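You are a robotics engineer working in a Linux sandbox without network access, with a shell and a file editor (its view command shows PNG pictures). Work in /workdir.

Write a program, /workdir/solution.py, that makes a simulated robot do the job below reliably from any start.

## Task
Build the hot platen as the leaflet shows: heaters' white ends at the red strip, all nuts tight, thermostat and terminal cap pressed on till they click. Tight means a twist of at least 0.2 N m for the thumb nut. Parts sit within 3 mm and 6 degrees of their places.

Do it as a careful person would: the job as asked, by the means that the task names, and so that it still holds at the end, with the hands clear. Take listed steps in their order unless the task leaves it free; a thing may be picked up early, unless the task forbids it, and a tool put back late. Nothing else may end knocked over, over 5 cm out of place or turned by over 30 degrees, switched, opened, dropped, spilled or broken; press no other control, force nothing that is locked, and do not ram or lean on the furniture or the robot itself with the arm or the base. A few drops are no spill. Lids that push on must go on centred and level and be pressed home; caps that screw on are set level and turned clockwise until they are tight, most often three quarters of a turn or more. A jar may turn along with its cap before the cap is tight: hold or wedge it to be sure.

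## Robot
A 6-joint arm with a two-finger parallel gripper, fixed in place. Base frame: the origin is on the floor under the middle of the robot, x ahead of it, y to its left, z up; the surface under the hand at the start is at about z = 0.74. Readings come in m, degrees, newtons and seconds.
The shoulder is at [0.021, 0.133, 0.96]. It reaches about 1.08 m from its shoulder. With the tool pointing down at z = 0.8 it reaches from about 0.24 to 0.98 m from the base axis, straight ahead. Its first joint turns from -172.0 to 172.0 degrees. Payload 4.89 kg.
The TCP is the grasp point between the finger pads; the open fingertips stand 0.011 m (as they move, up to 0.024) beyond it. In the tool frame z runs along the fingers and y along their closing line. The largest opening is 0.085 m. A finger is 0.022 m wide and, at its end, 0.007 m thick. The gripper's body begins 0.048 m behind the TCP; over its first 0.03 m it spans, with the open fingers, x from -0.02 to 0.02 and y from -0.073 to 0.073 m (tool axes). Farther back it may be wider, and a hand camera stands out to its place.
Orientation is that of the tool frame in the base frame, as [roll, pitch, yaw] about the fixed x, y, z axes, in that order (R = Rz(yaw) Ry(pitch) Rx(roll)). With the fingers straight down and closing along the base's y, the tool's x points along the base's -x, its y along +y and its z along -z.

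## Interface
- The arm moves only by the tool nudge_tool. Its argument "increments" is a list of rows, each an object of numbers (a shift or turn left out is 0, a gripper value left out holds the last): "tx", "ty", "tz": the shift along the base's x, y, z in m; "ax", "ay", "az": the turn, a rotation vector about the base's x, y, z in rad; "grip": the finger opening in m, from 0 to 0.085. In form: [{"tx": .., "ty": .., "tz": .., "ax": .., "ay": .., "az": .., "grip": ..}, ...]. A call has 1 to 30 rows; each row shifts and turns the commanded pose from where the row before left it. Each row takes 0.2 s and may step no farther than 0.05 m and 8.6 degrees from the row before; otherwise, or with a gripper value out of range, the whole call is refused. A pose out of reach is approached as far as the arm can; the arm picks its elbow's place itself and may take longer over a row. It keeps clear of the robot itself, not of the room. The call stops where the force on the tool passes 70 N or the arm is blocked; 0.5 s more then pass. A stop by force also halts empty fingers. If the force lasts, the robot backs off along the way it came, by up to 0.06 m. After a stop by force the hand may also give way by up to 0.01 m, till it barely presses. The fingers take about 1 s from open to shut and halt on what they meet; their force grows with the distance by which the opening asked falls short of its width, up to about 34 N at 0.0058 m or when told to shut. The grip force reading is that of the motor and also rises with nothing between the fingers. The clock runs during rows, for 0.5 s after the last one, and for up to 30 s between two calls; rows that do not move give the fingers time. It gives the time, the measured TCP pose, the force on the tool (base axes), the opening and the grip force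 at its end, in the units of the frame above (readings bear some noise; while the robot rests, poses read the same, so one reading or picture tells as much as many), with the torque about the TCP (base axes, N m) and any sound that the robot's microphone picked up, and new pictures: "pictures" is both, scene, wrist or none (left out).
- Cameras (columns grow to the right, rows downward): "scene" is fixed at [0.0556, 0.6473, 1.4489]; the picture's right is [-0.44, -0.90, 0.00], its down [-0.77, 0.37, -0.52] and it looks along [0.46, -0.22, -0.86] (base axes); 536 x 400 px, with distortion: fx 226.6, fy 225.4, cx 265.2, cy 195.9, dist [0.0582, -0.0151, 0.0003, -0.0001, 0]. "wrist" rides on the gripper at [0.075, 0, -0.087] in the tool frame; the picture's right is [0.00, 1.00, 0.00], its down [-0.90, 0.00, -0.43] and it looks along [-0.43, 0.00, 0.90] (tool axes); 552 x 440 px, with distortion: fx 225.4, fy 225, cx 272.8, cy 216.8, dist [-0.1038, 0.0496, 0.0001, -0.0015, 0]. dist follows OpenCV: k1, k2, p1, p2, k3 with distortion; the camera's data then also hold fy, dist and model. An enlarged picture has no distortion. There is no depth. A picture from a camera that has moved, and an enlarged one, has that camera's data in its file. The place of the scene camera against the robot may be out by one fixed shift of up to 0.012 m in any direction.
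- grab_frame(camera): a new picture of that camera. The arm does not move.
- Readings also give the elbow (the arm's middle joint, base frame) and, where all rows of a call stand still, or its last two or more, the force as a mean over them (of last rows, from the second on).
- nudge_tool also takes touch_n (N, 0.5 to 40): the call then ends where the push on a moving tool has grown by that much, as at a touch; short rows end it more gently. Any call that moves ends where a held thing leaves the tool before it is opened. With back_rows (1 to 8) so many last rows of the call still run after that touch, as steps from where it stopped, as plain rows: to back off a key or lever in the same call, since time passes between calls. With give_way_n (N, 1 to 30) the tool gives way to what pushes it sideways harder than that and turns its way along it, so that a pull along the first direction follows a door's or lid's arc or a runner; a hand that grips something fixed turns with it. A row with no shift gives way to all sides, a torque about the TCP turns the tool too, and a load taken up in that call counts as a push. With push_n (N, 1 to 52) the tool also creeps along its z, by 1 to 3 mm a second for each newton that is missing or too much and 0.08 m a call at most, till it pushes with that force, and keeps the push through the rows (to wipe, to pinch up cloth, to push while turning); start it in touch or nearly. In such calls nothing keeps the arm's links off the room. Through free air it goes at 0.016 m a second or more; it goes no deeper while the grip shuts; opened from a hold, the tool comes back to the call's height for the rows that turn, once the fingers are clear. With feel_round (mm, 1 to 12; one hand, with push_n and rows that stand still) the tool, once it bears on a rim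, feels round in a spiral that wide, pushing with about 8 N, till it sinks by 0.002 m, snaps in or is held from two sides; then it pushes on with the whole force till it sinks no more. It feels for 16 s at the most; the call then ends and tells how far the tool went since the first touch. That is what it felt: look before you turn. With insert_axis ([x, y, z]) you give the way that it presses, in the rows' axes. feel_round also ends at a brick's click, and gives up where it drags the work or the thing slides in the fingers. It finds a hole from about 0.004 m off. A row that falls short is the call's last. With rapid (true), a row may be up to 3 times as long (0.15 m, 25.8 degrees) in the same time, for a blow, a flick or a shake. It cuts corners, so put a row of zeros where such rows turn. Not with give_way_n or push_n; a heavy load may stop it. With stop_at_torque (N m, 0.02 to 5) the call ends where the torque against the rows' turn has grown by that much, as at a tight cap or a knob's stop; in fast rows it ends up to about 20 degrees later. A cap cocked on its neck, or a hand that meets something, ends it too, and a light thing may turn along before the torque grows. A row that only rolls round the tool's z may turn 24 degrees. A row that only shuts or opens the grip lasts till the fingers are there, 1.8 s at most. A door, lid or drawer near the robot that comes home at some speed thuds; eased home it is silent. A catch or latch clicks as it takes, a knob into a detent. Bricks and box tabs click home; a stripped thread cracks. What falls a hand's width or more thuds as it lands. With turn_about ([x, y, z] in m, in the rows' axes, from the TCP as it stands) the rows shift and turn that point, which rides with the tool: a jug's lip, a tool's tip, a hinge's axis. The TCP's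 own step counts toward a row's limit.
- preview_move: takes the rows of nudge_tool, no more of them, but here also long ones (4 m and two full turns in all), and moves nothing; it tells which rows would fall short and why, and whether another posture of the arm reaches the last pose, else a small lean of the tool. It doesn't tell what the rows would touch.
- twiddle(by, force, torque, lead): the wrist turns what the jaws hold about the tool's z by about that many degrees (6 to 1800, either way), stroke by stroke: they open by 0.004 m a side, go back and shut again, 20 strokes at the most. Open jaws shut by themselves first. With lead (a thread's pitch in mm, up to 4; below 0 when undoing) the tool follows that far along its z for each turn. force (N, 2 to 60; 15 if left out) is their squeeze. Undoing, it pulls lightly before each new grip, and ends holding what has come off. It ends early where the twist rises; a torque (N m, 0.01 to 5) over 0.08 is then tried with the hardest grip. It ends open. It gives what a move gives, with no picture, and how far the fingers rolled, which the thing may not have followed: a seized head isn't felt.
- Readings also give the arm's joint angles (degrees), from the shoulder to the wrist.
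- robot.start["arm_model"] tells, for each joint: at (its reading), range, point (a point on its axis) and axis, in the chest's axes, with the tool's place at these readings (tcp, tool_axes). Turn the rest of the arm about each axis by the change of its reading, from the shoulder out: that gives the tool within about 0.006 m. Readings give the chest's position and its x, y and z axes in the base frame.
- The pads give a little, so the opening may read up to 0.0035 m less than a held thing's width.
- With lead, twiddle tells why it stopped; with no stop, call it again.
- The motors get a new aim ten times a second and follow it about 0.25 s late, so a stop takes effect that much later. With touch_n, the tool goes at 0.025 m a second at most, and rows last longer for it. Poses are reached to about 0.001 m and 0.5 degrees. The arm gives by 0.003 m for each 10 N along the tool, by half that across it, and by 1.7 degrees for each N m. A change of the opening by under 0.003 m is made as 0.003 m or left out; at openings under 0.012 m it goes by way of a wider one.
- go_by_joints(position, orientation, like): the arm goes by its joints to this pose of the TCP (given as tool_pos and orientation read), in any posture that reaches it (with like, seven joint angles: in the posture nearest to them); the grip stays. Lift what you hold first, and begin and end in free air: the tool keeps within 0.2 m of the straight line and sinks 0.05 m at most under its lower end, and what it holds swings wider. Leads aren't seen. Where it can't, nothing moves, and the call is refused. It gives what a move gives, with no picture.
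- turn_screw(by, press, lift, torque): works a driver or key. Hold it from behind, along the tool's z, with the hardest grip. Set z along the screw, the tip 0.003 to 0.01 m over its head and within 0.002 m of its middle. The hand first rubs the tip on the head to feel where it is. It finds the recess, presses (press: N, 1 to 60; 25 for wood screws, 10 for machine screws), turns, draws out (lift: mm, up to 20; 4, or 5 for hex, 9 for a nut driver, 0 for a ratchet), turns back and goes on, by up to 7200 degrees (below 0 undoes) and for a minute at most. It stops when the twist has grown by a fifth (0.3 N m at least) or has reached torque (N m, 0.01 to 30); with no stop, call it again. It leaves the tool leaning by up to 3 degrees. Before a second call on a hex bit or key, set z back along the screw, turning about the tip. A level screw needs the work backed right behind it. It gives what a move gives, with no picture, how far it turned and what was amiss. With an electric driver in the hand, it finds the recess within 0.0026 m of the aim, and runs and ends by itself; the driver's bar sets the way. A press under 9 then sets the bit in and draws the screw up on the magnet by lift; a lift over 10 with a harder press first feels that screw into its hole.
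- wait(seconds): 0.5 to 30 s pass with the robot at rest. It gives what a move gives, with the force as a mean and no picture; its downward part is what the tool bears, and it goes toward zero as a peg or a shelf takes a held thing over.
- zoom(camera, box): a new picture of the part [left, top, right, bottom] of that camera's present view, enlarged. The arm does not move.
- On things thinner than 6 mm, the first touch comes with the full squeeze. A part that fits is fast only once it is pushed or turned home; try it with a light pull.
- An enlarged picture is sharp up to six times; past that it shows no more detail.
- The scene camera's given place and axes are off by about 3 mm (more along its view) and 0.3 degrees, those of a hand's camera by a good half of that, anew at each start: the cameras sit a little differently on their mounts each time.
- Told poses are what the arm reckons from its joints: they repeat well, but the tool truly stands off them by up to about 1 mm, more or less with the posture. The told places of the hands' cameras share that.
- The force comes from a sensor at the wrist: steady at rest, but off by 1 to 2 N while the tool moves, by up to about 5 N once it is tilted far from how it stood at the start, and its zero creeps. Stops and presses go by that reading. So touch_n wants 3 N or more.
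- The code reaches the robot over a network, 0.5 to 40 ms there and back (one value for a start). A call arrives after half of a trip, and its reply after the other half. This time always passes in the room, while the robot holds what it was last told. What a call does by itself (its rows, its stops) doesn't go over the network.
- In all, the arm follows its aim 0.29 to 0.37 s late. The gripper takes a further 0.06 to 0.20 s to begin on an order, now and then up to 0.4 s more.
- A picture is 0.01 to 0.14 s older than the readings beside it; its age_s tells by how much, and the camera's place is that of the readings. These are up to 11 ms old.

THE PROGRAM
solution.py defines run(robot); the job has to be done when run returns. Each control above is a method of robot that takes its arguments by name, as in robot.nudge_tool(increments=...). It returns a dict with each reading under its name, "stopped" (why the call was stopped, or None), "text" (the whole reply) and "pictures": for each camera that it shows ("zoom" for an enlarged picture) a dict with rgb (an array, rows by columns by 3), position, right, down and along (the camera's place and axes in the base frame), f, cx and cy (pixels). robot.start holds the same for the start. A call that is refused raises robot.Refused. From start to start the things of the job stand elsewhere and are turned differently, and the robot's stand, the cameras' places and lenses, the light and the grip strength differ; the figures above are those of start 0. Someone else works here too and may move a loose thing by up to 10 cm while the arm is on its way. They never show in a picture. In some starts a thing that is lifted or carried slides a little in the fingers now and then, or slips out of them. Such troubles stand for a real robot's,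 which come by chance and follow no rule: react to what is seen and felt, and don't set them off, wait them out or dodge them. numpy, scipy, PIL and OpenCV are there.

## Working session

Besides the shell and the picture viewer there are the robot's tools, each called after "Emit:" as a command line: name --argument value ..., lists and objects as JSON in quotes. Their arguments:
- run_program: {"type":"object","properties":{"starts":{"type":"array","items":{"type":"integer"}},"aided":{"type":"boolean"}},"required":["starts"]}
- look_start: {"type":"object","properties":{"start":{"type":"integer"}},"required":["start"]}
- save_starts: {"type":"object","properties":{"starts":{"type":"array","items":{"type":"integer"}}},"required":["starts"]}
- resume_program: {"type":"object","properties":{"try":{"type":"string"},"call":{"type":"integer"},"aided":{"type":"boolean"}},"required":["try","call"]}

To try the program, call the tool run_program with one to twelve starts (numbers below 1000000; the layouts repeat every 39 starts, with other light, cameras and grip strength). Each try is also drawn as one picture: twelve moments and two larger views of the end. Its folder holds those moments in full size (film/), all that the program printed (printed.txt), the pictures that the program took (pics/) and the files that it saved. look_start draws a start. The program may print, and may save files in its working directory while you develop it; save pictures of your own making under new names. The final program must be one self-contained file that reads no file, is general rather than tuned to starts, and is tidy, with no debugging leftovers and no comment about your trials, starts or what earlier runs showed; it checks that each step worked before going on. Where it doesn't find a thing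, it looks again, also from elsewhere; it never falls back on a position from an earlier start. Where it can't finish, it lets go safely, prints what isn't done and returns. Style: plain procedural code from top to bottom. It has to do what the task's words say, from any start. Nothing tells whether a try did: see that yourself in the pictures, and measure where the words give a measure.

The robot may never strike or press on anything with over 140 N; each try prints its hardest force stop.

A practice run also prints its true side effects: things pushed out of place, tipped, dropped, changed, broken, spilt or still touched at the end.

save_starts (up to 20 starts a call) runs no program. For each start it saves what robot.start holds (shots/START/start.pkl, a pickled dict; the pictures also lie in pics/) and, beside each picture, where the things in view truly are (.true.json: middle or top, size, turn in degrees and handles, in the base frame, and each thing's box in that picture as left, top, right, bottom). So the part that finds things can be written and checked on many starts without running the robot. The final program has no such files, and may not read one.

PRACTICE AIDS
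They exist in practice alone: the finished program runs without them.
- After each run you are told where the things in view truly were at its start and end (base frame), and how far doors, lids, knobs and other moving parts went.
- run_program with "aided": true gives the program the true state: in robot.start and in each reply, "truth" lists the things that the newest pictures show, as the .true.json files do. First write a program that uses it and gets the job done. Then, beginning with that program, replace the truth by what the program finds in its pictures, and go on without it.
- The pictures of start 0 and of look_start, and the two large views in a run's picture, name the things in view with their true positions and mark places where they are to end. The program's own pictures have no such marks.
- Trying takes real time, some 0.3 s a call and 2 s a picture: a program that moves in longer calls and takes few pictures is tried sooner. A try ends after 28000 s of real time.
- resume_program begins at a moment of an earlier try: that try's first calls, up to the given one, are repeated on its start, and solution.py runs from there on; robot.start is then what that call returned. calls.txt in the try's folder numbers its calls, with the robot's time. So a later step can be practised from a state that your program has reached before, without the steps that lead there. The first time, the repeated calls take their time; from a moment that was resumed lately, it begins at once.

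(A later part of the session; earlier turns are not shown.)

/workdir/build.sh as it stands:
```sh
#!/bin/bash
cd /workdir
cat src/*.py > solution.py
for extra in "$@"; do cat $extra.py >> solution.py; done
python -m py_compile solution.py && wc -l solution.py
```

Emit:
run_program --starts '[150,153,1101,1104,1107,1110,1113,1116,1119,1122,1125,1128]' --aided true

```text
start 150: the program ran to its end; ended at 1771 s after 735 calls; force stops 0; side effects: none; picture: runs/071_start150/film.png
truly, at the start (base frame, m): cartridge heater middle [0.74, 0.029, 0.758], turned -90.0 degrees; cartridge heater middle [0.74, -0.007, 0.758], turned -90.0 degrees; cartridge heater middle [0.74, -0.043, 0.758], turned -90.0 degrees; cartridge heater middle [0.74, -0.079, 0.758], turned -90.0 degrees; heat sensor middle [0.894, -0.322, 0.754], turned 110.0 degrees; copper clamp bar middle [0.491, -0.169, 0.745], turned -66.0 degrees; insulating block middle [0.763, 0.124, 0.746], turned -170.0 degrees; copper clamp bar middle [0.556, 0.015, 0.745], turned 54.0 degrees; insulating block middle [0.572, 0.21, 0.746], turned -15.0 degrees; platen cover middle [0.817, -0.596, 0.767], turned 0.0 degrees; white spacer middle [0.609, -0.342, 0.747], turned -115.0 degrees; white spacer middle [0.502, -0.376, 0.747], turned 124.0 degrees; white spacer middle [0.794, -0.432, 0.747], turned -8.0 degrees; safety thermostat middle [0.795, -0.281, 0.749], turned 176.0 degrees; terminal cap middle [0.625, -0.511, 0.749], turned 124.0 degrees; thumb nut middle [0.503, -0.327, 0.747], turned -90.0 degrees
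truly, at the end (base frame, m): platen cover middle [0.671, -0.229, 0.808], turned -89.0 degrees; terminal cap middle [0.726, -0.229, 0.822], turned 134.0 degrees; thumb nut middle [0.722, -0.157, 0.815], turned -19.0 degrees; thumb nut middle [0.618, -0.158, 0.815], turned -57.0 degrees; thumb nut middle [0.619, -0.302, 0.815], turned -153.0 degrees; thumb nut middle [0.723, -0.301, 0.815], turned -29.0 degrees; heater plate middle [0.671, -0.23, 0.78], turned -89.0 degrees; sensor stand middle [0.805, -0.19, 0.75], turned -90.0 degrees; heater stand middle [0.74, -0.025, 0.749], turned -90.0 degrees; leaflet middle [1.021, -0.202, 0.873], turned -91.0 degrees
The platen is built.

start 153: the program ran to its end; ended at 1721 s after 736 calls; force stops 0; side effects: none; picture: runs/071_start153/film.png
truly, at the start (base frame, m): cartridge heater middle [0.287, 0.806, 0.75], turned -168.0 degrees; cartridge heater middle [0.343, 0.716, 0.758], turned -44.0 degrees; cartridge heater middle [0.369, 0.691, 0.758], turned -44.0 degrees; cartridge heater middle [0.411, 0.608, 0.746], turned -45.0 degrees; heat sensor middle [0.258, 0.491, 0.754], turned -12.0 degrees; copper clamp bar middle [0.337, 0.386, 0.745], turned -66.0 degrees; insulating block middle [0.144, 0.715, 0.746], turned 42.0 degrees; copper clamp bar middle [0.255, 0.571, 0.745], turned 145.0 degrees; insulating block middle [0.203, 0.952, 0.746], turned -168.0 degrees; platen cover middle [0.841, 0.328, 0.767], turned 11.0 degrees; white spacer middle [0.522, 0.671, 0.747], turned -145.0 degrees; white spacer middle [0.577, 0.649, 0.747], turned -95.0 degrees; safety thermostat middle [0.551, 0.55, 0.749], turned 112.0 degrees; terminal cap middle [0.522, 0.335, 0.749], turned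 -54.0 degrees; thumb nut middle [0.477, 0.313, 0.747], turned 83.0 degrees; thumb nut middle [0.457, 0.259, 0.747], turned -48.0 degrees
truly, at the end (base frame, m): platen cover middle [0.46, 0.488, 0.808], turned -45.0 degrees; terminal cap middle [0.499, 0.527, 0.822], turned -31.0 degrees; thumb nut middle [0.547, 0.474, 0.815], turned 63.0 degrees; thumb nut middle [0.445, 0.576, 0.815], turned 7.0 degrees; thumb nut middle [0.371, 0.502, 0.815], turned 7.0 degrees; thumb nut middle [0.474, 0.401, 0.815], turned -112.0 degrees; heater plate middle [0.459, 0.488, 0.78], turned -45.0 degrees; sensor stand middle [0.527, 0.612, 0.75], turned -45.0 degrees; heater stand middle [0.356, 0.703, 0.749], turned -44.0 degrees; leaflet middle [0.719, 0.719, 0.873], turned -40.0 degrees
The platen is built.

start 1101: the program ran to its end; ended at 1761 s after 752 calls; force stops 0; side effects: none; picture: runs/071_start1101/film.png
truly, at the start (base frame, m): cartridge heater middle [0.266, 0.736, 0.746], turned 151.0 degrees; cartridge heater middle [0.456, 0.704, 0.758], turned -41.0 degrees; cartridge heater middle [0.483, 0.68, 0.758], turned -41.0 degrees; cartridge heater middle [0.51, 0.657, 0.758], turned -41.0 degrees; heat sensor middle [0.741, 0.525, 0.754], turned -48.0 degrees; copper clamp bar middle [0.466, 0.836, 0.745], turned 141.0 degrees; insulating block middle [0.264, 0.541, 0.746], turned 157.0 degrees; copper clamp bar middle [0.321, 0.721, 0.745], turned -137.0 degrees; insulating block middle [0.197, 0.752, 0.746], turned -152.0 degrees; platen cover middle [0.862, 0.253, 0.767], turned 45.0 degrees; white spacer middle [0.415, 0.579, 0.747], turned -34.0 degrees; white spacer middle [0.7, 0.42, 0.747], turned 103.0 degrees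; white spacer middle [0.716, 0.579, 0.747], turned -119.0 degrees; white spacer middle [0.676, 0.535, 0.747], turned -161.0 degrees; safety thermostat middle [0.666, 0.586, 0.749], turned -16.0 degrees; terminal cap middle [0.647, 0.121, 0.749], turned -147.0 degrees
truly, at the end (base frame, m): platen cover middle [0.531, 0.487, 0.808], turned -45.0 degrees; terminal cap middle [0.57, 0.526, 0.822], turned -119.0 degrees; thumb nut middle [0.516, 0.576, 0.816], turned 144.0 degrees; thumb nut middle [0.545, 0.4, 0.815], turned 0.0 degrees; thumb nut middle [0.443, 0.502, 0.815], turned -51.0 degrees; thumb nut middle [0.618, 0.474, 0.816], turned -135.0 degrees; heater plate middle [0.53, 0.488, 0.78], turned -45.0 degrees; sensor stand middle [0.597, 0.612, 0.75], turned -45.0 degrees; heater stand middle [0.469, 0.692, 0.749], turned -41.0 degrees; leaflet middle [0.85, 0.677, 0.873], turned -46.0 degrees
The platen is built.

start 1104: the program ran to its end; ended at 1760 s after 745 calls; force stops 0; side effects: none; picture: runs/071_start1104/film.png
truly, at the start (base frame, m): cartridge heater middle [0.421, 0.722, 0.758], turned 132.0 degrees; cartridge heater middle [0.345, 0.769, 0.758], turned -70.0 degrees; cartridge heater middle [0.484, 0.683, 0.758], turned -47.0 degrees; cartridge heater middle [0.509, 0.657, 0.758], turned -47.0 degrees; heat sensor middle [0.738, 0.507, 0.754], turned -131.0 degrees; copper clamp bar middle [0.407, 0.407, 0.745], turned 149.0 degrees; insulating block middle [0.322, 0.759, 0.746], turned 49.0 degrees; copper clamp bar middle [0.324, 0.591, 0.745], turned 107.0 degrees; insulating block middle [0.235, 0.799, 0.746], turned 48.0 degrees; platen cover middle [0.888, 0.317, 0.767], turned 166.0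 degrees; white spacer middle [0.587, 0.378, 0.747], turned 171.0 degrees; white spacer middle [0.635, 0.285, 0.747], turned 128.0 degrees; white spacer middle [0.762, 0.16, 0.747], turned 61.0 degrees; safety thermostat middle [0.675, 0.515, 0.749], turned -3.0 degrees; terminal cap middle [0.71, 0.239, 0.749], turned -95.0 degrees; thumb nut middle [0.612, 0.341, 0.747], turned -38.0 degrees
truly, at the end (base frame, m): platen cover middle [0.53, 0.49, 0.809], turned -45.0 degrees; terminal cap middle [0.569, 0.529, 0.822], turned -65.0 degrees; thumb nut middle [0.442, 0.503, 0.816], turned 162.0 degrees; thumb nut middle [0.544, 0.401, 0.816], turned -42.0 degrees; thumb nut middle [0.516, 0.576, 0.816], turned 172.0 degrees; thumb nut middle [0.618, 0.474, 0.816], turned 141.0 degrees; heater plate middle [0.53, 0.488, 0.78], turned -45.0 degrees; sensor stand middle [0.597, 0.612, 0.75], turned -45.0 degrees; heater stand middle [0.472, 0.696, 0.749], turned -47.0 degrees; leaflet middle [0.698, 0.799, 0.873], turned -43.0 degrees
The platen is built.

start 1107: the program ran to its end; ended at 1697 s after 697 calls; force stops 0; side effects: none; picture: runs/071_start1107/film.png
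truly, at the start (base frame, m): cartridge heater middle [0.4, 0.723, 0.746], turned -32.0 degrees; cartridge heater middle [0.44, 0.636, 0.758], turned -47.0 degrees; cartridge heater middle [0.464, 0.61, 0.758], turned -47.0 degrees; cartridge heater middle [0.489, 0.584, 0.758], turned -47.0 degrees; heat sensor middle [0.764, 0.38, 0.754], turned -33.0 degrees; copper clamp bar middle [0.298, 0.468, 0.745], turned 85.0 degrees; insulating block middle [0.312, 0.786, 0.746], turned -22.0 degrees; copper clamp bar middle [0.49, 0.296, 0.745], turned -34.0 degrees; insulating block middle [0.138, 0.628, 0.746], turned 145.0 degrees; platen cover middle [0.951, 0.306, 0.767], turned -7.0 degrees; white spacer middle [0.381, 0.359, 0.747], turned 107.0 degrees; white spacer middle [0.427, 0.271, 0.747], turned -92.0 degrees; white spacer middle [0.636, 0.481, 0.747], turned 172.0 degrees; white spacer middle [0.685, 0.405, 0.747], turned 147.0 degrees; terminal cap middle [0.598, 0.208, 0.749], turned 175.0 degrees; thumb nut middle [0.691, 0.347, 0.747], turned -29.0 degrees
truly, at the end (base frame, m): platen cover middle [0.53, 0.417, 0.808], turned -45.0 degrees; terminal cap middle [0.569, 0.456, 0.822], turned -170.0 degrees; thumb nut middle [0.618, 0.403, 0.815], turned -50.0 degrees; thumb nut middle [0.544, 0.329, 0.815], turned 166.0 degrees; thumb nut middle [0.442, 0.431, 0.815], turned -17.0 degrees; thumb nut middle [0.516, 0.504, 0.815], turned -21.0 degrees; heater plate middle [0.53, 0.417, 0.78], turned -45.0 degrees; sensor stand middle [0.598, 0.541, 0.75], turned -45.0 degrees; leaflet middle [0.719, 0.672, 0.873], turned -45.0 degrees; heater stand middle [0.452, 0.623, 0.749], turned -47.0 degrees
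The platen is built.

start 1110: the program ran to its end; ended at 1706 s after 667 calls; force stops 0; side effects: none; picture: runs/071_start1110/film.png
truly, at the start (base frame, m): cartridge heater middle [0.291, 0.748, 0.758], turned -87.0 degrees; cartridge heater middle [0.422, 0.695, 0.758], turned -45.0 degrees; cartridge heater middle [0.448, 0.67, 0.758], turned -45.0 degrees; cartridge heater middle [0.473, 0.644, 0.758], turned -45.0 degrees; heat sensor middle [0.349, 0.521, 0.754], turned 119.0 degrees; copper clamp bar middle [0.25, 0.547, 0.745], turned -39.0 degrees; insulating block middle [0.311, 0.767, 0.746], turned 33.0 degrees; copper clamp bar middle [0.382, 0.603, 0.745], turned -44.0 degrees; insulating block middle [0.242, 0.907, 0.746], turned -74.0 degrees; platen cover middle [0.826, 0.225, 0.767], turned 163.0 degrees; white spacer middle [0.472, 0.4, 0.747], turned 97.0 degrees; white spacer middle [0.587, 0.239, 0.747], turned 69.0 degrees; white spacer middle [0.756, 0.4, 0.747], turned -128.0 degrees; terminal cap middle [0.693, 0.346, 0.749], turned -55.0 degrees; thumb nut middle [0.557, 0.305, 0.747], turned 143.0 degrees; thumb nut middle [0.458, 0.313, 0.747], turned -45.0 degrees
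truly, at the end (base frame, m): platen cover middle [0.53, 0.488, 0.808], turned -44.0 degrees; terminal cap middle [0.569, 0.527, 0.822], turned -39.0 degrees; thumb nut middle [0.516, 0.576, 0.815], turned -165.0 degrees; thumb nut middle [0.545, 0.4, 0.815], turned -111.0 degrees; thumb nut middle [0.618, 0.474, 0.815], turned -150.0 degrees; thumb nut middle [0.443, 0.502, 0.815], turned -37.0 degrees; heater plate middle [0.53, 0.488, 0.78], turned -45.0 degrees; sensor stand middle [0.598, 0.612, 0.75], turned -45.0 degrees; heater stand middle [0.435, 0.682, 0.749], turned -45.0 degrees; leaflet middle [0.801, 0.702, 0.873], turned -40.0 degrees
The platen is built.

start 1113: the program ran to its end; ended at 1855 s after 813 calls; force stops 0; side effects: none; picture: runs/071_start1113/film.png
truly, at the start (base frame, m): cartridge heater middle [0.451, 0.765, 0.746], turned 142.0 degrees; cartridge heater middle [0.556, 0.751, 0.758], turned -51.0 degrees; cartridge heater middle [0.579, 0.723, 0.758], turned -51.0 degrees; cartridge heater middle [0.602, 0.695, 0.758], turned -51.0 degrees; heat sensor middle [0.423, 0.464, 0.754], turned -34.0 degrees; copper clamp bar middle [0.339, 0.618, 0.745], turned 108.0 degrees; insulating block middle [0.428, 0.803, 0.746], turned 45.0 degrees; copper clamp bar middle [0.473, 0.583, 0.745], turned -130.0 degrees; insulating block middle [0.272, 0.801, 0.746], turned 16.0 degrees; platen cover middle [1.039, 0.357, 0.767], turned -79.0 degrees; white spacer middle [0.888, 0.199, 0.747], turned 40.0 degrees; terminal cap middle [0.717, 0.263, 0.749], turned -170.0 degrees; thumb nut middle [0.71, 0.389, 0.747], turned -87.0 degrees; thumb nut middle [0.798, 0.345, 0.747], turned 77.0 degrees; thumb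 nut middle [0.77, 0.485, 0.747], turned -82.0 degrees; thumb nut middle [0.728, 0.316, 0.747], turned -138.0 degrees
truly, at the end (base frame, m): platen cover middle [0.636, 0.524, 0.808], turned -45.0 degrees; terminal cap middle [0.675, 0.563, 0.822], turned -156.0 degrees; thumb nut middle [0.651, 0.436, 0.815], turned -167.0 degrees; thumb nut middle [0.622, 0.611, 0.815], turned 141.0 degrees; thumb nut middle [0.549, 0.537, 0.815], turned -43.0 degrees; thumb nut middle [0.724, 0.509, 0.815], turned -156.0 degrees; heater plate middle [0.636, 0.523, 0.78], turned -45.0 degrees; sensor stand middle [0.704, 0.647, 0.75], turned -45.0 degrees; heater stand middle [0.567, 0.737, 0.749], turned -51.0 degrees; leaflet middle [0.911, 0.735, 0.873], turned -42.0 degrees
The platen is built.

start 1116: the program ran to its end; ended at 1726 s after 694 calls; force stops 0; side effects: none; picture: runs/071_start1116/film.png
truly, at the start (base frame, m): cartridge heater middle [0.487, 0.666, 0.758], turned -45.0 degrees; cartridge heater middle [0.513, 0.641, 0.758], turned -45.0 degrees; cartridge heater middle [0.538, 0.615, 0.758], turned -45.0 degrees; cartridge heater middle [0.564, 0.59, 0.758], turned -45.0 degrees; heat sensor middle [0.64, 0.288, 0.754], turned 0.0 degrees; copper clamp bar middle [0.354, 0.459, 0.745], turned 161.0 degrees; insulating block middle [0.392, 0.697, 0.746], turned 45.0 degrees; copper clamp bar middle [0.426, 0.555, 0.745], turned -58.0 degrees; insulating block middle [0.314, 0.757, 0.746], turned -167.0 degrees; platen cover middle [1.009, 0.199, 0.767], turned -152.0 degrees; white spacer middle [0.658, 0.164, 0.747], turned -32.0 degrees; white spacer middle [0.46, 0.408, 0.747], turned 23.0 degrees; white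 spacer middle [0.701, 0.082, 0.747], turned 67.0 degrees; white spacer middle [0.823, 0.188, 0.747], turned 121.0 degrees; safety thermostat middle [0.751, 0.489, 0.749], turned -12.0 degrees; terminal cap middle [0.819, 0.319, 0.749], turned -175.0 degrees
truly, at the end (base frame, m): platen cover middle [0.6, 0.417, 0.808], turned -45.0 degrees; terminal cap middle [0.639, 0.456, 0.822], turned -160.0 degrees; thumb nut middle [0.615, 0.33, 0.815], turned -134.0 degrees; thumb nut middle [0.688, 0.403, 0.815], turned 25.0 degrees; thumb nut middle [0.513, 0.431, 0.815], turned -136.0 degrees; thumb nut middle [0.586, 0.505, 0.815], turned 165.0 degrees; heater plate middle [0.6, 0.417, 0.78], turned -45.0 degrees; sensor stand middle [0.668, 0.541, 0.75], turned -45.0 degrees; heater stand middle [0.526, 0.628, 0.749], turned -45.0 degrees; leaflet middle [0.915, 0.619, 0.873], turned -46.0 degrees
The platen is built.

start 1119: the program ran to its end; ended at 1715 s after 674 calls; force stops 0; side effects: none; picture: runs/071_start1119/film.png
truly, at the start (base frame, m): cartridge heater middle [0.401, 0.779, 0.758], turned -41.0 degrees; cartridge heater middle [0.346, 0.843, 0.746], turned 133.0 degrees; cartridge heater middle [0.456, 0.732, 0.758], turned -41.0 degrees; cartridge heater middle [0.483, 0.709, 0.758], turned -41.0 degrees; heat sensor middle [0.639, 0.608, 0.754], turned 10.0 degrees; copper clamp bar middle [0.279, 0.649, 0.745], turned 167.0 degrees; insulating block middle [0.465, 0.875, 0.746], turned -47.0 degrees; copper clamp bar middle [0.352, 0.695, 0.745], turned -47.0 degrees; insulating block middle [0.244, 0.943, 0.746], turned -53.0 degrees; platen cover middle [0.825, 0.351, 0.767], turned -48.0 degrees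; white spacer middle [0.59, 0.271, 0.747], turned -98.0 degrees; white spacer middle [0.714, 0.462, 0.747], turned 144.0 degrees; white spacer middle [0.435, 0.411, 0.747], turned 130.0 degrees; white spacer middle [0.696, 0.671, 0.747], turned -111.0 degrees; safety thermostat middle [0.71, 0.586, 0.749], turned -21.0 degrees; terminal cap middle [0.663, 0.334, 0.749], turned -130.0 degrees
truly, at the end (base frame, m): platen cover middle [0.53, 0.562, 0.808], turned -44.0 degrees; terminal cap middle [0.569, 0.601, 0.822], turned -100.0 degrees; thumb nut middle [0.442, 0.575, 0.815], turned 51.0 degrees; thumb nut middle [0.617, 0.548, 0.815], turned -8.0 degrees; thumb nut middle [0.515, 0.649, 0.815], turned 1.0 degrees; thumb nut middle [0.544, 0.474, 0.815], turned -84.0 degrees; heater plate middle [0.53, 0.561, 0.78], turned -45.0 degrees; sensor stand middle [0.598, 0.682, 0.75], turned -45.0 degrees; heater stand middle [0.442, 0.744, 0.749], turned -41.0 degrees; leaflet middle [0.846, 0.729, 0.873], turned -39.0 degrees
The platen is built.

start 1122: the program ran to its end; ended at 1720 s after 690 calls; force stops 0; side effects: none; picture: runs/071_start1122/film.png
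truly, at the start (base frame, m): cartridge heater middle [0.427, 0.726, 0.758], turned -51.0 degrees; cartridge heater middle [0.45, 0.698, 0.758], turned -51.0 degrees; cartridge heater middle [0.473, 0.671, 0.758], turned -51.0 degrees; cartridge heater middle [0.496, 0.643, 0.758], turned -51.0 degrees; heat sensor middle [0.585, 0.679, 0.754], turned -33.0 degrees; copper clamp bar middle [0.373, 0.589, 0.745], turned 142.0 degrees; insulating block middle [0.364, 0.794, 0.746], turned 36.0 degrees; copper clamp bar middle [0.322, 0.494, 0.745], turned -27.0 degrees; insulating block middle [0.245, 0.643, 0.746], turned 50.0 degrees; platen cover middle [0.84, 0.243, 0.767], turned 47.0 degrees; white spacer middle [0.818, 0.41, 0.747], turned -150.0 degrees; white spacer middle [0.398, 0.401, 0.747], turned -12.0 degrees; white spacer middle [0.656, 0.305, 0.747], turned 36.0 degrees; white spacer middle [0.663, 0.613, 0.747], turned 68.0 degrees; safety thermostat middle [0.724, 0.446, 0.749], turned 101.0 degrees; terminal cap middle [0.663, 0.13, 0.749], turned -102.0 degrees
truly, at the end (base frame, m): platen cover middle [0.53, 0.489, 0.808], turned -45.0 degrees; terminal cap middle [0.569, 0.528, 0.822], turned -75.0 degrees; thumb nut middle [0.545, 0.401, 0.815], turned 60.0 degrees; thumb nut middle [0.516, 0.576, 0.815], turned 23.0 degrees; thumb nut middle [0.618, 0.474, 0.815], turned -151.0 degrees; thumb nut middle [0.443, 0.503, 0.815], turned 56.0 degrees; heater plate middle [0.53, 0.488, 0.78], turned -45.0 degrees; sensor stand middle [0.598, 0.612, 0.75], turned -45.0 degrees; heater stand middle [0.462, 0.685, 0.749], turned -51.0 degrees; leaflet middle [0.772, 0.719, 0.873], turned -43.0 degrees
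The platen is built.

start 1125: the program ran to its end; ended at 1726 s after 701 calls; force stops 0; side effects: none; picture: runs/071_start1125/film.png
truly, at the start (base frame, m): cartridge heater middle [0.74, 0.029, 0.758], turned -90.0 degrees; cartridge heater middle [0.74, -0.007, 0.758], turned -90.0 degrees; cartridge heater middle [0.74, -0.043, 0.758], turned -90.0 degrees; cartridge heater middle [0.74, -0.079, 0.758], turned -90.0 degrees; copper clamp bar middle [0.491, -0.169, 0.745], turned -66.0 degrees; insulating block middle [0.763, 0.124, 0.746], turned -170.0 degrees; copper clamp bar middle [0.556, 0.015, 0.745], turned 54.0 degrees; insulating block middle [0.572, 0.21, 0.746], turned -15.0 degrees; platen cover middle [0.817, -0.596, 0.767], turned 0.0 degrees; white spacer middle [0.609, -0.342, 0.747], turned -115.0 degrees; white spacer middle [0.502, -0.376, 0.747], turned 124.0 degrees; white spacer middle [0.863, -0.07, 0.747], turned 22.0 degrees; white spacer middle [0.794, -0.432, 0.747], turned -8.0 degrees; safety thermostat middle [0.795, -0.281, 0.749], turned 176.0 degrees; terminal cap middle [0.625, -0.511, 0.749], turned 124.0 degrees; thumb nut middle [0.503, -0.327, 0.747], turned -90.0 degrees
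truly, at the end (base frame, m): platen cover middle [0.67, -0.23, 0.808], turned -90.0 degrees; terminal cap middle [0.725, -0.229, 0.822], turned 134.0 degrees; thumb nut middle [0.618, -0.158, 0.815], turned -97.0 degrees; thumb nut middle [0.618, -0.302, 0.815], turned -94.0 degrees; thumb nut middle [0.722, -0.158, 0.815], turned -18.0 degrees; thumb nut middle [0.722, -0.302, 0.815], turned -28.0 degrees; heater plate middle [0.67, -0.23, 0.78], turned -90.0 degrees; sensor stand middle [0.805, -0.19, 0.75], turned -90.0 degrees; heater stand middle [0.74, -0.025, 0.749], turned -90.0 degrees; leaflet middle [1.021, -0.202, 0.873], turned -91.0 degrees
The platen is built.

start 1128: the program ran to its end; ended at 1748 s after 755 calls; force stops 0; side effects: none; picture: runs/071_start1128/film.png
truly, at the start (base frame, m): cartridge heater middle [0.286, 0.806, 0.75], turned -168.0 degrees; cartridge heater middle [0.343, 0.716, 0.758], turned -44.0 degrees; cartridge heater middle [0.369, 0.691, 0.758], turned -44.0 degrees; cartridge heater middle [0.411, 0.608, 0.746], turned -45.0 degrees; heat sensor middle [0.258, 0.491, 0.754], turned -12.0 degrees; copper clamp bar middle [0.337, 0.387, 0.745], turned -66.0 degrees; insulating block middle [0.144, 0.715, 0.746], turned 42.0 degrees; copper clamp bar middle [0.255, 0.571, 0.745], turned 145.0 degrees; insulating block middle [0.203, 0.952, 0.746], turned -168.0 degrees; platen cover middle [0.841, 0.328, 0.767], turned 11.0 degrees; white spacer middle [0.522, 0.223, 0.747], turned 39.0 degrees; white spacer middle [0.521, 0.671, 0.747], turned -145.0 degrees; white spacer middle [0.62, 0.391, 0.747], turned 73.0 degrees; white spacer middle [0.577, 0.649, 0.747], turned -95.0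 degrees; safety thermostat middle [0.551, 0.55, 0.749], turned 112.0 degrees; terminal cap middle [0.522, 0.335, 0.749], turned -54.0 degrees
truly, at the end (base frame, m): platen cover middle [0.459, 0.487, 0.808], turned -45.0 degrees; terminal cap middle [0.498, 0.526, 0.822], turned -31.0 degrees; thumb nut middle [0.473, 0.4, 0.815], turned 8.0 degrees; thumb nut middle [0.546, 0.473, 0.815], turned -72.0 degrees; thumb nut middle [0.445, 0.575, 0.815], turned 57.0 degrees; thumb nut middle [0.371, 0.502, 0.815], turned -26.0 degrees; heater plate middle [0.459, 0.487, 0.78], turned -45.0 degrees; sensor stand middle [0.527, 0.612, 0.75], turned -45.0 degrees; heater stand middle [0.356, 0.703, 0.749], turned -44.0 degrees; leaflet middle [0.719, 0.72, 0.873], turned -40.0 degrees
The platen is built.
```

```bash
cd /workdir && ./build.sh && cp -r src src_v9 && python sm.py 071 170 | head -90; cat inside.py
```

```text
1835 solution.py
== 071_start150 1771 c735 p223 END 20 | The platen is built.
   207s p45 heater NO: LEFT THE@c135
   338s p76 bar NO: refitNO 0.00@p77 TAKEFAIL@p77
   585s p121 spacer ok: slid[-3,0,1,0,0,0] s0.71@p123 err[2,2,-4]@p123 feel feel
  1461s p200 nut NO: LEFT THE@c645
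  1713s p215 cap ok: press_on_top
== 071_start153 1721 c736 p221 END 20 | The platen is built.
    77s p24 heater NO: c17.9 set_down
   118s p30 heater NO: refitNO 0.00@p31 TAKEFAIL@p31
   137s p35 heater ok: cr4
   504s p100 block ok: c14.1
   731s p157 spacer ok: n153
  1662s p213 cap ok: press_on_top
== 071_start1101 1761 c752 p230 END 20 | The platen is built.
   122s p29 heater NO: cinf set_down
   312s p61 thermostat NO: refitNO 0.00@p62 TAKEFAIL@p62
   348s p72 thermostat ok: n67 n69
== 071_start1104 1760 c745 p228 END 20 | The platen is built.
   177s p38 heater NO: cinf set_down
   309s p65 thermostat NO: refitNO 0.00@p66 TAKEFAIL@p66
== 071_start1107 1697 c697 p214 END 20 | The platen is built.
   161s p38 heater NO: cr4 refitNO 0.20@p39 TAKEFAIL@p39
== 071_start1110 1706 c667 p199 END 20 | The platen is built.
== 071_start1113 1855 c813 p243 END 20 | The platen is built.
    70s p22 heater NO: refitNO 0.21@p23 TAKEFAIL@p23
   190s p44 heater NO: cinf set_down
   278s p64 heater NO: LEFT THE@c187
   574s p125 block NO: FINISHFAIL@p130
   634s p133 block ok: err[8,-8,-3]@p133 <tilt4 z45> err[7,-8,-3]@p134 slid[8,0,-1,0,-2,0] s0.83@p135 err[2,-2,-3]@p135 feel feel
   933s p192 nut NO: THUD@c609 LEFT THE@c609
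== 071_start1116 1726 c694 p204 END 20 | The platen is built.
   404s p74 bar NO: refitNO 0.00@p75 TAKEFAIL@p75
== 071_start1119 1715 c674 p197 END 20 | The platen is built.
== 071_start1122 1720 c690 p204 END 20 | The platen is built.
   434s p84 block NO: refitNO 0.01@p85 TAKEFAIL@p85
== 071_start1125 1726 c701 p204 END 20 | The platen is built.
   489s p94 block NO: refitNO 0.01@p95 TAKEFAIL@p95
== 071_start1128 1748 c755 p229 END 20 | The platen is built.
   125s p31 heater NO: c22.9 set_down
   303s p63 thermostat NO: refitNO 0.00@p64 TAKEFAIL@p64
   414s p91 bar ok: slid[0,0,-2,0,3,0] s0.86@p93
   512s p111 block ok: c14.8 c14.3 slid[0,-1,0,-3,0,-1] s0.98@p114
  1690s p221 cap ok: press_on_top
"""inside.py PREFIX start:x,y ... : rectified views of the platen: last with bare heaters, first bar, last before the cover"""
import sys,glob,json,cv2,numpy as np
N=230; rows=[]
for a in sys.argv[2:]:
    s,xy=a.split(':'); v=[*map(float,xy.split(',')),-45]; b=np.array([*v[:2],.74]); c,sn=np.cos(np.radians(v[2])),np.sin(np.radians(v[2])); R=np.array([[c,-sn,0],[sn,c,0],[0,0,1]])
    fs=sorted(glob.glob('/workdir/runs/%s_start%s/pics/*zoom*.png'%(sys.argv[1],s)),key=lambda f:int(f.split('/')[-1].split('_')[0]))
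    info=[]
    for n,f in enumerate(fs,1):
        d=json.load(open(f[:-3]+'json')); im=cv2.imread(f)
        def at(P):
            L=(np.array(P,float)*1e-3@R.T+b-d['position'])@np.array([d['right'],d['down'],d['along']]).T
            return cv2.remap(im,np.float32(L[...,:2]/np.maximum(L[...,2:],.01)*d['f']+[d['cx'],d['cy']]),None,cv2.INTER_LINEAR)
        def grid(xs,ys,z): return np.stack(np.meshgrid(xs,ys,[z]),-1)[:,:,0]
        top=at(grid(np.linspace(-100,100,N),np.linspace(100,-100,N),30))
        lit=lambda v:(v.max(-1)>90).mean()
        def share(v,fn): v=v.astype(float)+5; return fn(v[...,2],v[...,1],v[...,0]).mean()
        ends=at(grid(np.linspace(-55,55,40),np.linspace(40,72,10),26))
        slab=at(grid(np.linspace(-60,60,40),[-54,-50,50,54],45)); mid=at(grid(np.linspace(-10,10,10),np.linspace(-30,30,20),40))
        info.append(dict(n=n,top=top,ends=lit(ends),mid=lit(mid),all=lit(top),cop=share(slab,lambda r,g,b:(r>1.25*g)&(g>1.15*b)),blk=share(slab,lambda r,g,b:(g>1.2*b)&(g>.97*r)),
            teal=share(at(grid(np.linspace(-10,10,10),np.linspace(-10,10,10),96)),lambda r,g,b:(g>1.25*r)&(b>1.2*r)&(b>.85*g)),red=share(mid,lambda r,g,b:r>1.8*g),f=d['f']/np.linalg.norm(b-d['position'])))
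    blk=next(i['n'] for i in info if i['blk']>.6); cover=next(i['n'] for i in info if i['teal']>.8 and i['n']>blk+20)
    th=next(i['n'] for i in info if i['red']>.08 and i['n']>44)
    bar=next(i['n'] for i in info if i['cop']>.25 and i['n']>th+3)
    A=max((i for i in info if th-6<=i['n']<bar),key=lambda i:i['ends']+.3*i['all']+.002*i['n'])
    B=max((i for i in info if bar<i['n']<blk and i['blk']<.1),key=lambda i:i['cop']+.5*i['all'])
    C=[i for i in info if blk<i['n']<cover and i['mid']>.5 and i['red']>.05][-1]
    out=[]
    for i in (A,B,C):
        t=i['top'].copy(); cv2.putText(t,'%s:%d'%(s,i['n']),(3,14),0,.5,(0,255,255),2); out.append(t)
    rows.append(np.hstack(out))
while len(rows)%2: rows.append(rows[0]*0)
cv2.imwrite('/workdir/pics/m1.png',np.vstack([np.hstack(rows[i:i+2]) for i in range(0,len(rows),2)]))
```

```bash
cd /workdir && cat src/c_*.py src/e_*.py
```

```text
# ---------------------------------------------------------------- pictures and model fits

NARROW, WIDE = (1.5, 1, 0.7), (4, 2.5, 1.5, 0.7)


def best_of(fits):
    return max(fits, key=lambda fitted: fitted[1])


def told_pose(picture):
    axes = np.stack([picture["right"], picture["down"], picture["along"]], 1)
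    return pose(picture["position"], Rotation.from_matrix(axes).as_matrix())


def make_view(picture):
    return {"told": told_pose(picture), "f": picture["f"], "centre": np.array([picture["cx"], picture["cy"]]),
            "image": picture["rgb"].astype(np.float32), "roof": np.zeros(picture["rgb"].shape[:2], np.float32)}


def make_wrist_view(picture, opening):
    """A view that also holds the tool's pose and knows where the hand is in the way."""
    view = make_view(picture)
    view["tool"] = view["told"] @ inverse(STATE["mount"])
    for piece in hand_pieces(opening):
        cv2.fillConvexPoly(view["roof"], cv2.convexHull(np.int32(project(view, carry(view["tool"], piece)))), np.inf)
    return view


def camera_pose(view):
    return view["told"] @ twist(STATE["mount_error"])


def project(view, points, camera=None):
    local = carry(inverse(camera_pose(view) if camera is None else camera), points)
    return view["centre"] + view["f"] * local[..., :2] / np.maximum(local[..., 2:], 0.005)


def on_level(view, pixels, height):
    """Where the rays through these pixels meet the level plane at that height."""
    camera = camera_pose(view)
    flat = (np.asarray(pixels, float) - view["centre"]) / view["f"]
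    rays = np.concatenate([flat, np.ones(flat.shape[:-1] + (1,))], -1) @ camera[:3, :3].T
    return camera[:3, 3] + rays * (height - camera[2, 3]) / np.minimum(rays[..., 2:], -0.05)


def pixels_per_metre(view, point):
    return view["f"] / max(carry(inverse(camera_pose(view)), point)[2], 0.02)


def sample(image, pixels):
    grid = np.asarray(pixels, np.float32).reshape(len(pixels), -1, 2)
    values = cv2.remap(image, grid, None, cv2.INTER_LINEAR, borderMode=cv2.BORDER_REPLICATE)
    return values.reshape(np.shape(pixels)[:-1] + image.shape[2:])


def in_sight(view, pixels, heights=TABLE):
    """Which pixels lie in the picture and show what is at these heights, with nothing known in front of it."""
    height, width = view["roof"].shape
    u, v = np.round(pixels[..., 0]).astype(int), np.round(pixels[..., 1]).astype(int)
    inside = (u >= 1) & (u < width - 1) & (v >= 1) & (v < height - 1)
    return inside & (view["roof"][np.clip(v, 0, height - 1), np.clip(u, 0, width - 1)] < heights)


def hide_behind(view, solids):
    """The view with all that lies lower than these convex solids hidden where they show."""
    roof = view["roof"].copy()
    for solid in sorted(solids, key=lambda points: points[:, 2].max()):
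        hull = cv2.convexHull(np.int32(project(view, solid) + 0.5))
        cv2.fillConvexPoly(roof, hull, solid[:, 2].max() - MM)
        cv2.polylines(roof, [hull], True, solid[:, 2].max() - MM, 3)
    return dict(view, roof=np.maximum(roof, view["roof"]))


def outline(view, place, points):
    """Evenly spread model points on the outline of a convex shape, with the outward normals in the picture."""
    flat = project(view, carry(place, points))
    order = cv2.convexHull(flat.astype(np.float32), returnPoints=False)[:, 0]
    order = np.append(order, order[0])
    steps = np.diff(flat[order], axis=0)
    lengths = np.maximum(np.linalg.norm(steps, axis=1), 1e-6)
    walked = np.append(0, np.cumsum(lengths))
    count = int(np.clip(walked[-1] / 3, 24, 120))
    at = (np.arange(count) + 0.5) * walked[-1] / count
    side = np.searchsorted(walked, at) - 1
    share = ((at - walked[side]) / lengths[side])[:, None]
    found = points[order[side]] * (1 - share) + points[order[side + 1]] * share
    normals = steps[side][:, ::-1] * [1, -1] / lengths[side, None]
    return found, normals


def log_colours(image):
    """Logs of red/green, blue/green and green."""
    logs = np.log(image + 8)
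    return np.stack([logs[..., 0] - logs[..., 1], logs[..., 2] - logs[..., 1], logs[..., 1]], -1)


def edge_strength(profiles, colour):
    """How much each step along these outward profiles looks like leaving a shape of that colour."""
    def slope(values):
        return ndimage.gaussian_filter1d(values, 1.2, axis=1, order=1, mode="nearest")

    if colour is None:
        return np.linalg.norm(slope(profiles), axis=2)
    if len(colour) == 3:
        return -slope(profiles) @ np.array(colour, float)
    unlike = np.linalg.norm(log_colours(profiles)[..., :2] - STATE["table_tint"] - colour, axis=2)
    return 60 * slope(np.minimum(unlike / np.linalg.norm(colour), 1.2)) + 0.2 * np.linalg.norm(slope(profiles), axis=2)


def find_edges(view, place, piece, reach):
    """Looks across a shape's outline, reach metres either way, for the edge that the shape should make."""
    points, normals = outline(view, place, piece["points"])
    pixels = project(view, carry(place, points))
    heights = carry(place, points)[:, 2]
    seen = in_sight(view, pixels, heights) & (points @ piece["beyond"][0] > piece["beyond"][1] * MM)
    points, normals, pixels, heights = points[seen], normals[seen], pixels[seen], heights[seen]
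    if not len(points):
        return None
    scale = pixels_per_metre(view, carry(place, points.mean(0)))
    half = max(reach * scale, 2.0)
    step = max(half / 8, 0.5)
    offsets = np.arange(-np.ceil(half / step) - 3, np.ceil(half / step) + 4) * step
    across = pixels[:, None] + offsets[None, :, None] * normals[:, None]
    along = normals[:, None, ::-1] * [1, -1]
    profile = sum(sample(view["image"], across + k * along) for k in (-1, 0, 1)) / 3
    strength = edge_strength(profile, piece["colour"]) * max(3.0, 3.0 / step)
    strength[~in_sight(view, across, heights[:, None])] = 0
    peak = (strength[:, 1:-1] >= strength[:, :-2]) & (strength[:, 1:-1] > strength[:, 2:])
    merit = np.where(peak, np.sqrt(np.maximum(strength[:, 1:-1], 0)), 0) * np.exp(-0.5 * (offsets[1:-1] / half) ** 2)
    best = np.argmax(merit, axis=1) + 1
    rows = np.arange(len(best))
    left, mid, right = strength[rows, best - 1], strength[rows, best], strength[rows, best + 1]
    fine = np.clip(0.5 * (left - right) / np.minimum(left - 2 * mid + right, -1e-6), -1, 1)
    targets = pixels + (offsets[best] + fine * step)[:, None] * normals
    weights = np.where(merit[rows, best - 1] > 0, np.clip((mid - 3) / 10, 0, 1), 0)
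    return {"view": view, "points": points, "normals": normals, "targets": targets, "weights": weights, "scale": scale,
            "blur": piece["blur"] * scale, "merit": merit[rows, best - 1]}


def edge_errors(edges, place, mount_error):
    """How far each found edge lies from the model's, in pixels."""
    cameras = {id(e["view"]): e["view"]["told"] @ twist(mount_error) for e in edges}
    return np.concatenate([
        np.sum((project(e["view"], carry(place, e["points"]), cameras[id(e["view"])]) - e["targets"]) * e["normals"], 1)
        for e in edges])


def fit(views, shapes, guess, freedom, reaches=(3, 1.5, 0.7, 0.5), with_mount=False):
    """Moves a model from a guessed pose onto the edges in the pictures.

    freedom gives the likely error of the guess in the model's axes (three shifts in mm, three turns in degrees),
    reaches the width of each round's search in mm. with_mount also fits the camera's place on the tool.
    Returns the pose and the share of the outlines that the pictures bear out.
    """
    spread = np.maximum(np.r_[np.array(freedom[:3]) * MM, np.radians(freedom[3:])], 1e-7)
    state = np.zeros(6)
    if with_mount:
        spread = np.r_[spread, [3 * MM] * 3, np.radians([0.3] * 3)]
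        state = np.r_[state, STATE["mount_error"]]
    shapes = [s for s in shapes if s["tilts"][0] <= tilt_of(guess) < s["tilts"][1]]
    score = 0.0
    for reach in reaches:
        place = guess @ twist(state)
        edges = [find_edges(view, place, piece, reach * MM) for view in views for piece in shapes]
        edges = [e for e in edges if e]
        if not edges:
            return guess, 0.0
        counts = [len(e["weights"]) for e in edges]
        weights = np.concatenate([e["weights"] for e in edges])
        scales = np.repeat([e["scale"] for e in edges], counts)
        blurs = np.repeat(np.diag([e["blur"] for e in edges]), counts, axis=0)
        slack = np.maximum(0.35 * reach * MM * scales, 0.6)

        def errors_at(x):
            return edge_errors(edges, guess @ twist(x), x[6:] if with_mount else STATE["mount_error"])

        errors = errors_at(state)
        slopes = np.stack([(errors_at(state + 1e-5 * axis) - errors) / 1e-5 for axis in np.eye(len(state))], 1)
        slopes = np.hstack([slopes, blurs])
        unknowns, priors = np.r_[state, np.zeros(len(edges))], np.r_[spread, np.ones(len(edges))] ** -2
        for _ in range(4):
            trust = weights / (1 + (errors / slack) ** 2) ** 2 / (2 * slack) ** 2
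            normal = slopes.T @ (slopes * trust[:, None]) + np.diag(priors)
            unknowns = unknowns - np.linalg.solve(normal, slopes.T @ (trust * errors) + unknowns * priors)
            state = unknowns[:len(spread)]
            errors = errors_at(state) + blurs @ unknowns[len(spread):]
        if with_mount:
            STATE["mount_error"] = state[6:].copy()
        score = np.sum(weights * (np.abs(errors) < np.maximum(0.4 * MM * scales, 0.9))) / max(len(weights), 30)
    return guess @ twist(state), score


# ---------------------------------------------------------------- spotting parts

CELL = 0.002


def bluest_colour(view):
    colours = log_colours(cv2.blur(view["image"], (5, 5)))[view["roof"] == 0]
    blue = colours[:, 1] - colours[:, 0]
    return np.median(colours[(blue > np.percentile(blue, 75)) & (colours[:, 2] > np.log(60))], axis=0)


def top_view(view, point, half=0.2, level=0.008):
    """The picture laid on a plane that high over the table round a point, in colours against the table's."""
    steps = np.arange(-half, half, CELL)
    spots = np.stack(np.meshgrid(point[0] + steps, point[1] + steps, [TABLE + level]), -1)[:, :, 0]
    pixels = project(view, spots)
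    smooth = cv2.GaussianBlur(view["image"], (0, 0), 0.4 * CELL * pixels_per_metre(view, point))
    colours = log_colours(sample(smooth, pixels))
    tint = colours[..., :2] - STATE["table_tint"]
    seen = in_sight(view, pixels)
    bare = seen & (np.linalg.norm(tint, axis=2) < 0.09)
    shade = colours[..., 2] - np.median(colours[..., 2][bare if bare.sum() > 200 else ...])
    return {"view": view, "middle": point, "spots": spots, "tint": tint, "shade": shade, "seen": seen,
            "bare": bare & (shade > -0.6)}


def likeness(tints, tint, tolerance):
    return np.clip(2.5 - 2 * np.linalg.norm(tints - tint, axis=-1) / tolerance, 0, 1)


def stencil(half_length, half_width, angle, gap, band):
    """An even weight over the cells that lie between gap and gap + band outside a patch (mm, degrees)."""
    size = int((half_length + half_width / 3 + gap + band) * MM / CELL) + 1
    x, y = np.meshgrid(*[np.arange(-size, size + 1) * CELL / MM] * 2)
    along, across = np.abs(np.tensordot(spin("z", -angle)[:2, :2], [x, y], 1))
    outside = np.maximum(along - half_length, across - half_width)
    if half_length == half_width:
        outside = np.hypot(x, y) - half_width
    cells = ((outside > gap) & (outside <= gap + band)).astype(np.float32)
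    return cells / cells.sum()


def colour_match(top, kind):
    """How well each cell of a top view has a part's colour, and how much of that is owed to the platen."""
    matching = likeness(top["tint"], *PATCHES[kind][:2]) * top["seen"]
    known = np.zeros_like(top["seen"])
    if kind == "cap":
        matching *= np.clip(-4 * top["shade"] - 1.6, 0, 1)
    if kind == "spacer":
        matching *= np.clip(4 * top["shade"] + 3.2, 0, 1)
    if kind == "heater":
        # On the plate, steel shows only by being darker.
        plate = covered_by(top, carry(STATE["base"], points_of("base"))) & (matching > 0)
        if plate.any():
            matching[plate] *= np.clip(6 * (np.percentile(top["shade"][plate], 80) - top["shade"][plate]) - 1, 0, 1)
    if kind == "thermostat":
        known = covered_by(top, carry(STATE["base"], STRIP), 1)
    for other, seat in STATE["placed"]:
        if other == kind and kind in LONG:
            known |= covered_by(top, carry(seat_pose(seat), points_of(kind)), 0)
    return np.float32(matching), np.float32(matching * known)


def bore_on_plate(top):
    """A pale part that stands on the plate shows only by its dark bore. Returns it as a list of patches."""
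    plate = covered_by(top, carry(STATE["base"], cuboid((-85, 85), (-75, 75), (30,))), 0)
    for x, y in STUDS:
        plate &= ~covered_by(top, carry(STATE["base"], barrel(3, 30, 78, 0, x, y)))
    depth = cv2.erode(top["shade"], np.uint8(stencil(5, 5, 0, 0, 1.2) > 0)) - top["shade"]
    depth *= plate * likeness(cv2.blur(top["tint"], (5, 5)), WHITE, 0.15)
    return [(0.4, top["spots"].reshape(-1, 3)[np.argmax(depth)], 0)] if depth.max() > 0.6 else []


def patches(top, kind):
    """Places in a top view whose colour and size are a part's, the best first: (strength, spot, heading)."""
    size = PATCHES[kind][3]
    matching, known = colour_match(top, kind)
    angles = [0] if size[0] == size[1] else np.arange(0, 180, 4)
    answers = []
    for angle in angles:
        inside, around = (cv2.filter2D(cells, -1, stencil(*size, angle, *band), borderType=cv2.BORDER_CONSTANT)
                          for cells, band in ((matching - 0.7 * known, (-20, 20)), (matching - known, (5, 7))))
        answers.append(inside - 1.5 * around)
    best, turns = np.max(answers, axis=0), np.argmax(answers, axis=0)
    found = []
    while best.max() > 0.3 and len(found) < 6:
        cell = np.unravel_index(np.argmax(best), best.shape)
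        spot, angle = top["spots"][cell], angles[turns[cell]]
        local = np.abs((top["spots"] - spot) @ spin("z", angle)) / MM
        near = (local[..., 0] < 1.3 * size[0] + 4) & (local[..., 1] < size[1] + 6)
        if len(angles) == 1:
            spot = np.average(top["spots"][near], axis=0, weights=(matching - 0.9 * known)[near])
        found.append((best[cell], spot, angle))
        best[near] = 0
    if kind == "thermostat":
        # Upside down it shows nothing but its steel foot, and looks like a spacer.
        found += [(strength / 3, spot, 0) for strength, spot, _ in patches(top, "spacer") if not over_platen(spot, 0)]
    return found + (bore_on_plate(top) if kind in ("thermostat", "spacer") else [])


def bare_share(top, spot, kind):
    """How much of a spot's surroundings is bare table; next to none round a drawing on the leaflet."""
    distance = np.linalg.norm(top["spots"] - spot, axis=2)
    inner, outer = (0.02, 0.04) if kind in ROUND else (0.04, 0.13)
    around = (distance > inner) & (distance < outer) & top["seen"]
    return np.sum(top["bare"] & around) / max(around.sum(), 1)


def cover_heading(view, knob):
    """The heading of the cover's x but for a half turn, told by its brass terminal and the yellow sign opposite."""
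    smooth = cv2.blur(view["image"], (3, 3))
    support = 0
    for tint, radii, depth in ((BRASS, (49, 55, 61), -6), (YELLOW, (-42, -50, -58), -16)):
        pixels = project(view, np.stack([ring(radius, depth) for radius in radii]) + knob)
        tints = log_colours(sample(smooth, pixels))[..., :2] - STATE["table_tint"]
        support += np.sum(likeness(tints, tint, 0.36) * in_sight(view, pixels), axis=0)
    return heading(ring(1, 0)[np.argmax(ndimage.gaussian_filter1d(support, 1, mode="wrap"))]) - 90


def covered_by(top, points, margin=2):
    """The cells of a top view in which the solid with these corner points shows."""
    cells = np.zeros(top["seen"].shape, np.uint8)
    corner = top["spots"][0, 0]
    shadow = on_level(top["view"], project(top["view"], points), corner[2])
    cv2.fillConvexPoly(cells, cv2.convexHull(np.int32((shadow - corner)[:, :2] / CELL + 0.5)), 1)
    return top["seen"] & (cv2.dilate(cells, None, iterations=margin) > 0)


def lowest(kind, place):
    return carry(place, points_of(kind))[:, 2].min() - TABLE


def white_end(views, place):
    """How much brighter a heater is at the end that should be white than anywhere along the rest of it."""
    lengths = np.arange(-60, 62, 3)
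    spots = np.stack([cuboid((x,), range(-4, 5, 2), (2,)) for x in lengths])
    steps = []
    for view in views:
        pixels = project(view, carry(place, spots))
        levels = log_colours(sample(view["image"], pixels))[..., 2].mean(1)
        white, steel = (levels[in_sight(view, pixels).all(1) & part] for part in (lengths > 50, lengths < 43))
        if len(white) > 1 and len(steel) > 8:
            steps.append(np.median(white) - np.percentile(steel, 90))
    return np.clip(np.mean(steps or [0.25]), -0.3, 0.45)


def fit_part(views, kind, guess, freedom, reaches):
    """Fits a part. A heater's score also counts how much sharper the edges across it are at its ends than between."""
    def sharpness(shapes, reach):
        edges = [find_edges(view, place, across, reach * MM) for view in views for across in shapes]
        return np.mean([np.log(e["merit"].mean() + 1) for e in edges if e] or [1])

    place, score = fit(views, SHAPES[kind], guess, freedom, reaches)
    if kind == "heater":
        score += 0.5 * sharpness(HEATER_ENDS, 1) - 0.35 * sharpness(HEATER_PLAIN, 5) - 0.58
    return place, score


def fit_ends(views, kind, place, guess, play=1):
    """Mends a fit of a heater that has caught its long sides but not its ends. Returns the pose and its score."""
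    first = fit_part(views, kind, place, np.zeros(6), (0.7,))
    if kind != "heater":
        return first
    other = best_of(fit_part(views, kind, guess @ pose([shift * MM, 0, 0]), (3, 1, play, 0, play, 1), WIDE)
                    for shift in (-15, -10, -5, 5, 10, 15))
    differs = abs((inverse(place) @ other[0])[0, 3]) > 3 * MM
    return other if differs and other[1] > first[1] + 0.08 else first


def fit_height(views, place):
    """Mends a fit of a heater that has caught a shadow or a neighbour in one view, and so is too low or too high."""
    return best_of(fit_part(views, "heater", shifted(place, height * MM * UP), (3, 1, 3, 0, 3, 1), WIDE)
                   for height in (0, -5, 5, 10))[0]


def open_end(views, place):
    """How much darker than its rim a cap is inside the end that should be open, or not so at the other end."""
    steps = []
    for view, (z, outward) in product(views, ((0, -1), (18, 1))):
        if outward * unit(carry(inverse(place), camera_pose(view)[:3, 3]))[2] > 0.3:
            rim, bore = (np.median(sample(view["image"], project(view, carry(place, ring(r, z))))) for r in (9, 5.5))
            steps.append(outward * (0.2 - np.log((rim + 4) / (bore + 4))))
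    return np.clip(np.mean(steps or [0]), -0.3, 0)


def marks_score(views, kind, place):
    """About zero if a part is that way round, and about -0.3 if the marks on its ends do not show."""
    if kind == "heater":
        return white_end(views, place) - 0.3
    if kind == "cap":
        return open_end(views, place)
    if kind == "cover":
        return np.clip(fit(views, [HOT_SIGN], place, (1, 1, 0, 0, 0, 0), NARROW)[1] - 0.68, -0.3, 0)
    score = 0
    for tilts, spots, tint, tolerance, share in MARKS.get(kind, ()):
        if not tilts[0] <= tilt_of(place) < tilts[1]:
            continue
        shown = [(view, project(view, carry(place, spots))) for view in views]
        colours = np.vstack([sample(view["image"], pixels)[in_sight(view, pixels)] for view, pixels in shown])
        if not len(colours):
            return -0.1
        tints = log_colours(colours)[:, :2] - STATE["table_tint"]
        uneven = 1 - np.mean(likeness(tints, np.median(tints, axis=0), 0.25)) if tilts == STANDING else 0
        score += min(0.3 * (np.mean(likeness(tints, tint, tolerance)) / share - 1) - uneven, 0)
    return max(score, -0.3)


def resting_turns(kind, angle):
    """The ways in which a part can rest when its patch has that heading, the usual ones first."""
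    turns = [spin("z", angle)]
    if kind in ("base", "heater"):
        turns += [spin("z", angle + more) for more in (180, -2.5, 2.5, 177.5, 182.5)]
    if kind in LONG:
        turns += [turn @ spin("y", slope) for turn in turns[:2] for slope in (-8, 8, -18, 18)]
    if kind in SLABS:
        turns.append(spin("xz", [90, angle]))
    if kind == "cover":
        turns.append(spin("z", angle + 180))
        turns += [spin("zyz", [-way, slope, way]) @ turn
                  for turn in turns for slope in (15, 30) for way in range(0, 360, 45)]
    if kind in ROUND:
        turns += [spin("yz", [90, lie]) for lie in range(0, 180 if kind == "spacer" else 360, 20)]
        turns += [spin("x", 180)] * (kind != "spacer")
    return turns


def identify(views, kind, middle, angle):
    """Tries the ways in which a part can rest with its patch at middle. Returns the best pose and its score."""
    def attempt(guess):
        tilt = tilt_of(guess)
        if kind in ROUND:
            freedom = (4, 4, 4, 15, 6, 0) if LYING[0] < tilt < LYING[1] else (4, 4, 4, 1, 1, 0)
        elif kind == "cover" and tilt > 2:
            freedom = (8, 8, 8, 8, 8, 6)
        else:
            freedom = (4, 4, 4, 6 if tilt > 2 and kind != "heater" else 1, 6 if tilt > 2 or kind == "heater" else 1, 4)
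        reaches = {"cover": (12, 8, 5), "base": (9, 6), "block": (9, 6), "bar": (7, 5)}.get(kind, ())
        place, score = fit(views, SHAPES[kind], guess, freedom, reaches + WIDE)
        # The base is measured before the camera's mount is known, so it may well seem to lie under the table.
        sunk = -lowest(kind, place) / MM if len(views) > 1 and kind != "base" else 0
        return place, 0.0 if sunk > 4 else score + marks_score(views, kind, place) - 0.05 * max(sunk - 1.5, 0)

    def merit(result):
        return result[1] - 0.1 * (tilt_of(result[0]) > STANDING[1]) - 0.05 * (tilt_of(result[0]) > 4)

    turns = resting_turns(kind, cover_heading(views[0], middle) if kind == "cover" else angle)
    # A heater's white end is no part of its patch on the bright plate.
    centres = [patch_middle(kind)] + [np.array([-0.009, 0, 0])] * (kind == "heater" and bool(over_platen(middle)))
    results, ray = [], camera_pose(views[0])[:3, 3] - middle
    for centre, turn in product(centres, turns):
        guess = pose(middle - turn @ centre, turn)
        results.append(attempt(shifted(guess, max(-lowest(kind, guess) - 2 * MM, 0) * ray / ray[2])))
        if len(results) == 1 + (kind in ("base", "heater", "cover")) and max(map(merit, results)) > 0.8:
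            return max(results, key=merit)
    results += [attempt(place) for place, _ in sorted(results, key=merit)[-3:]]
    return max(results, key=merit)
```

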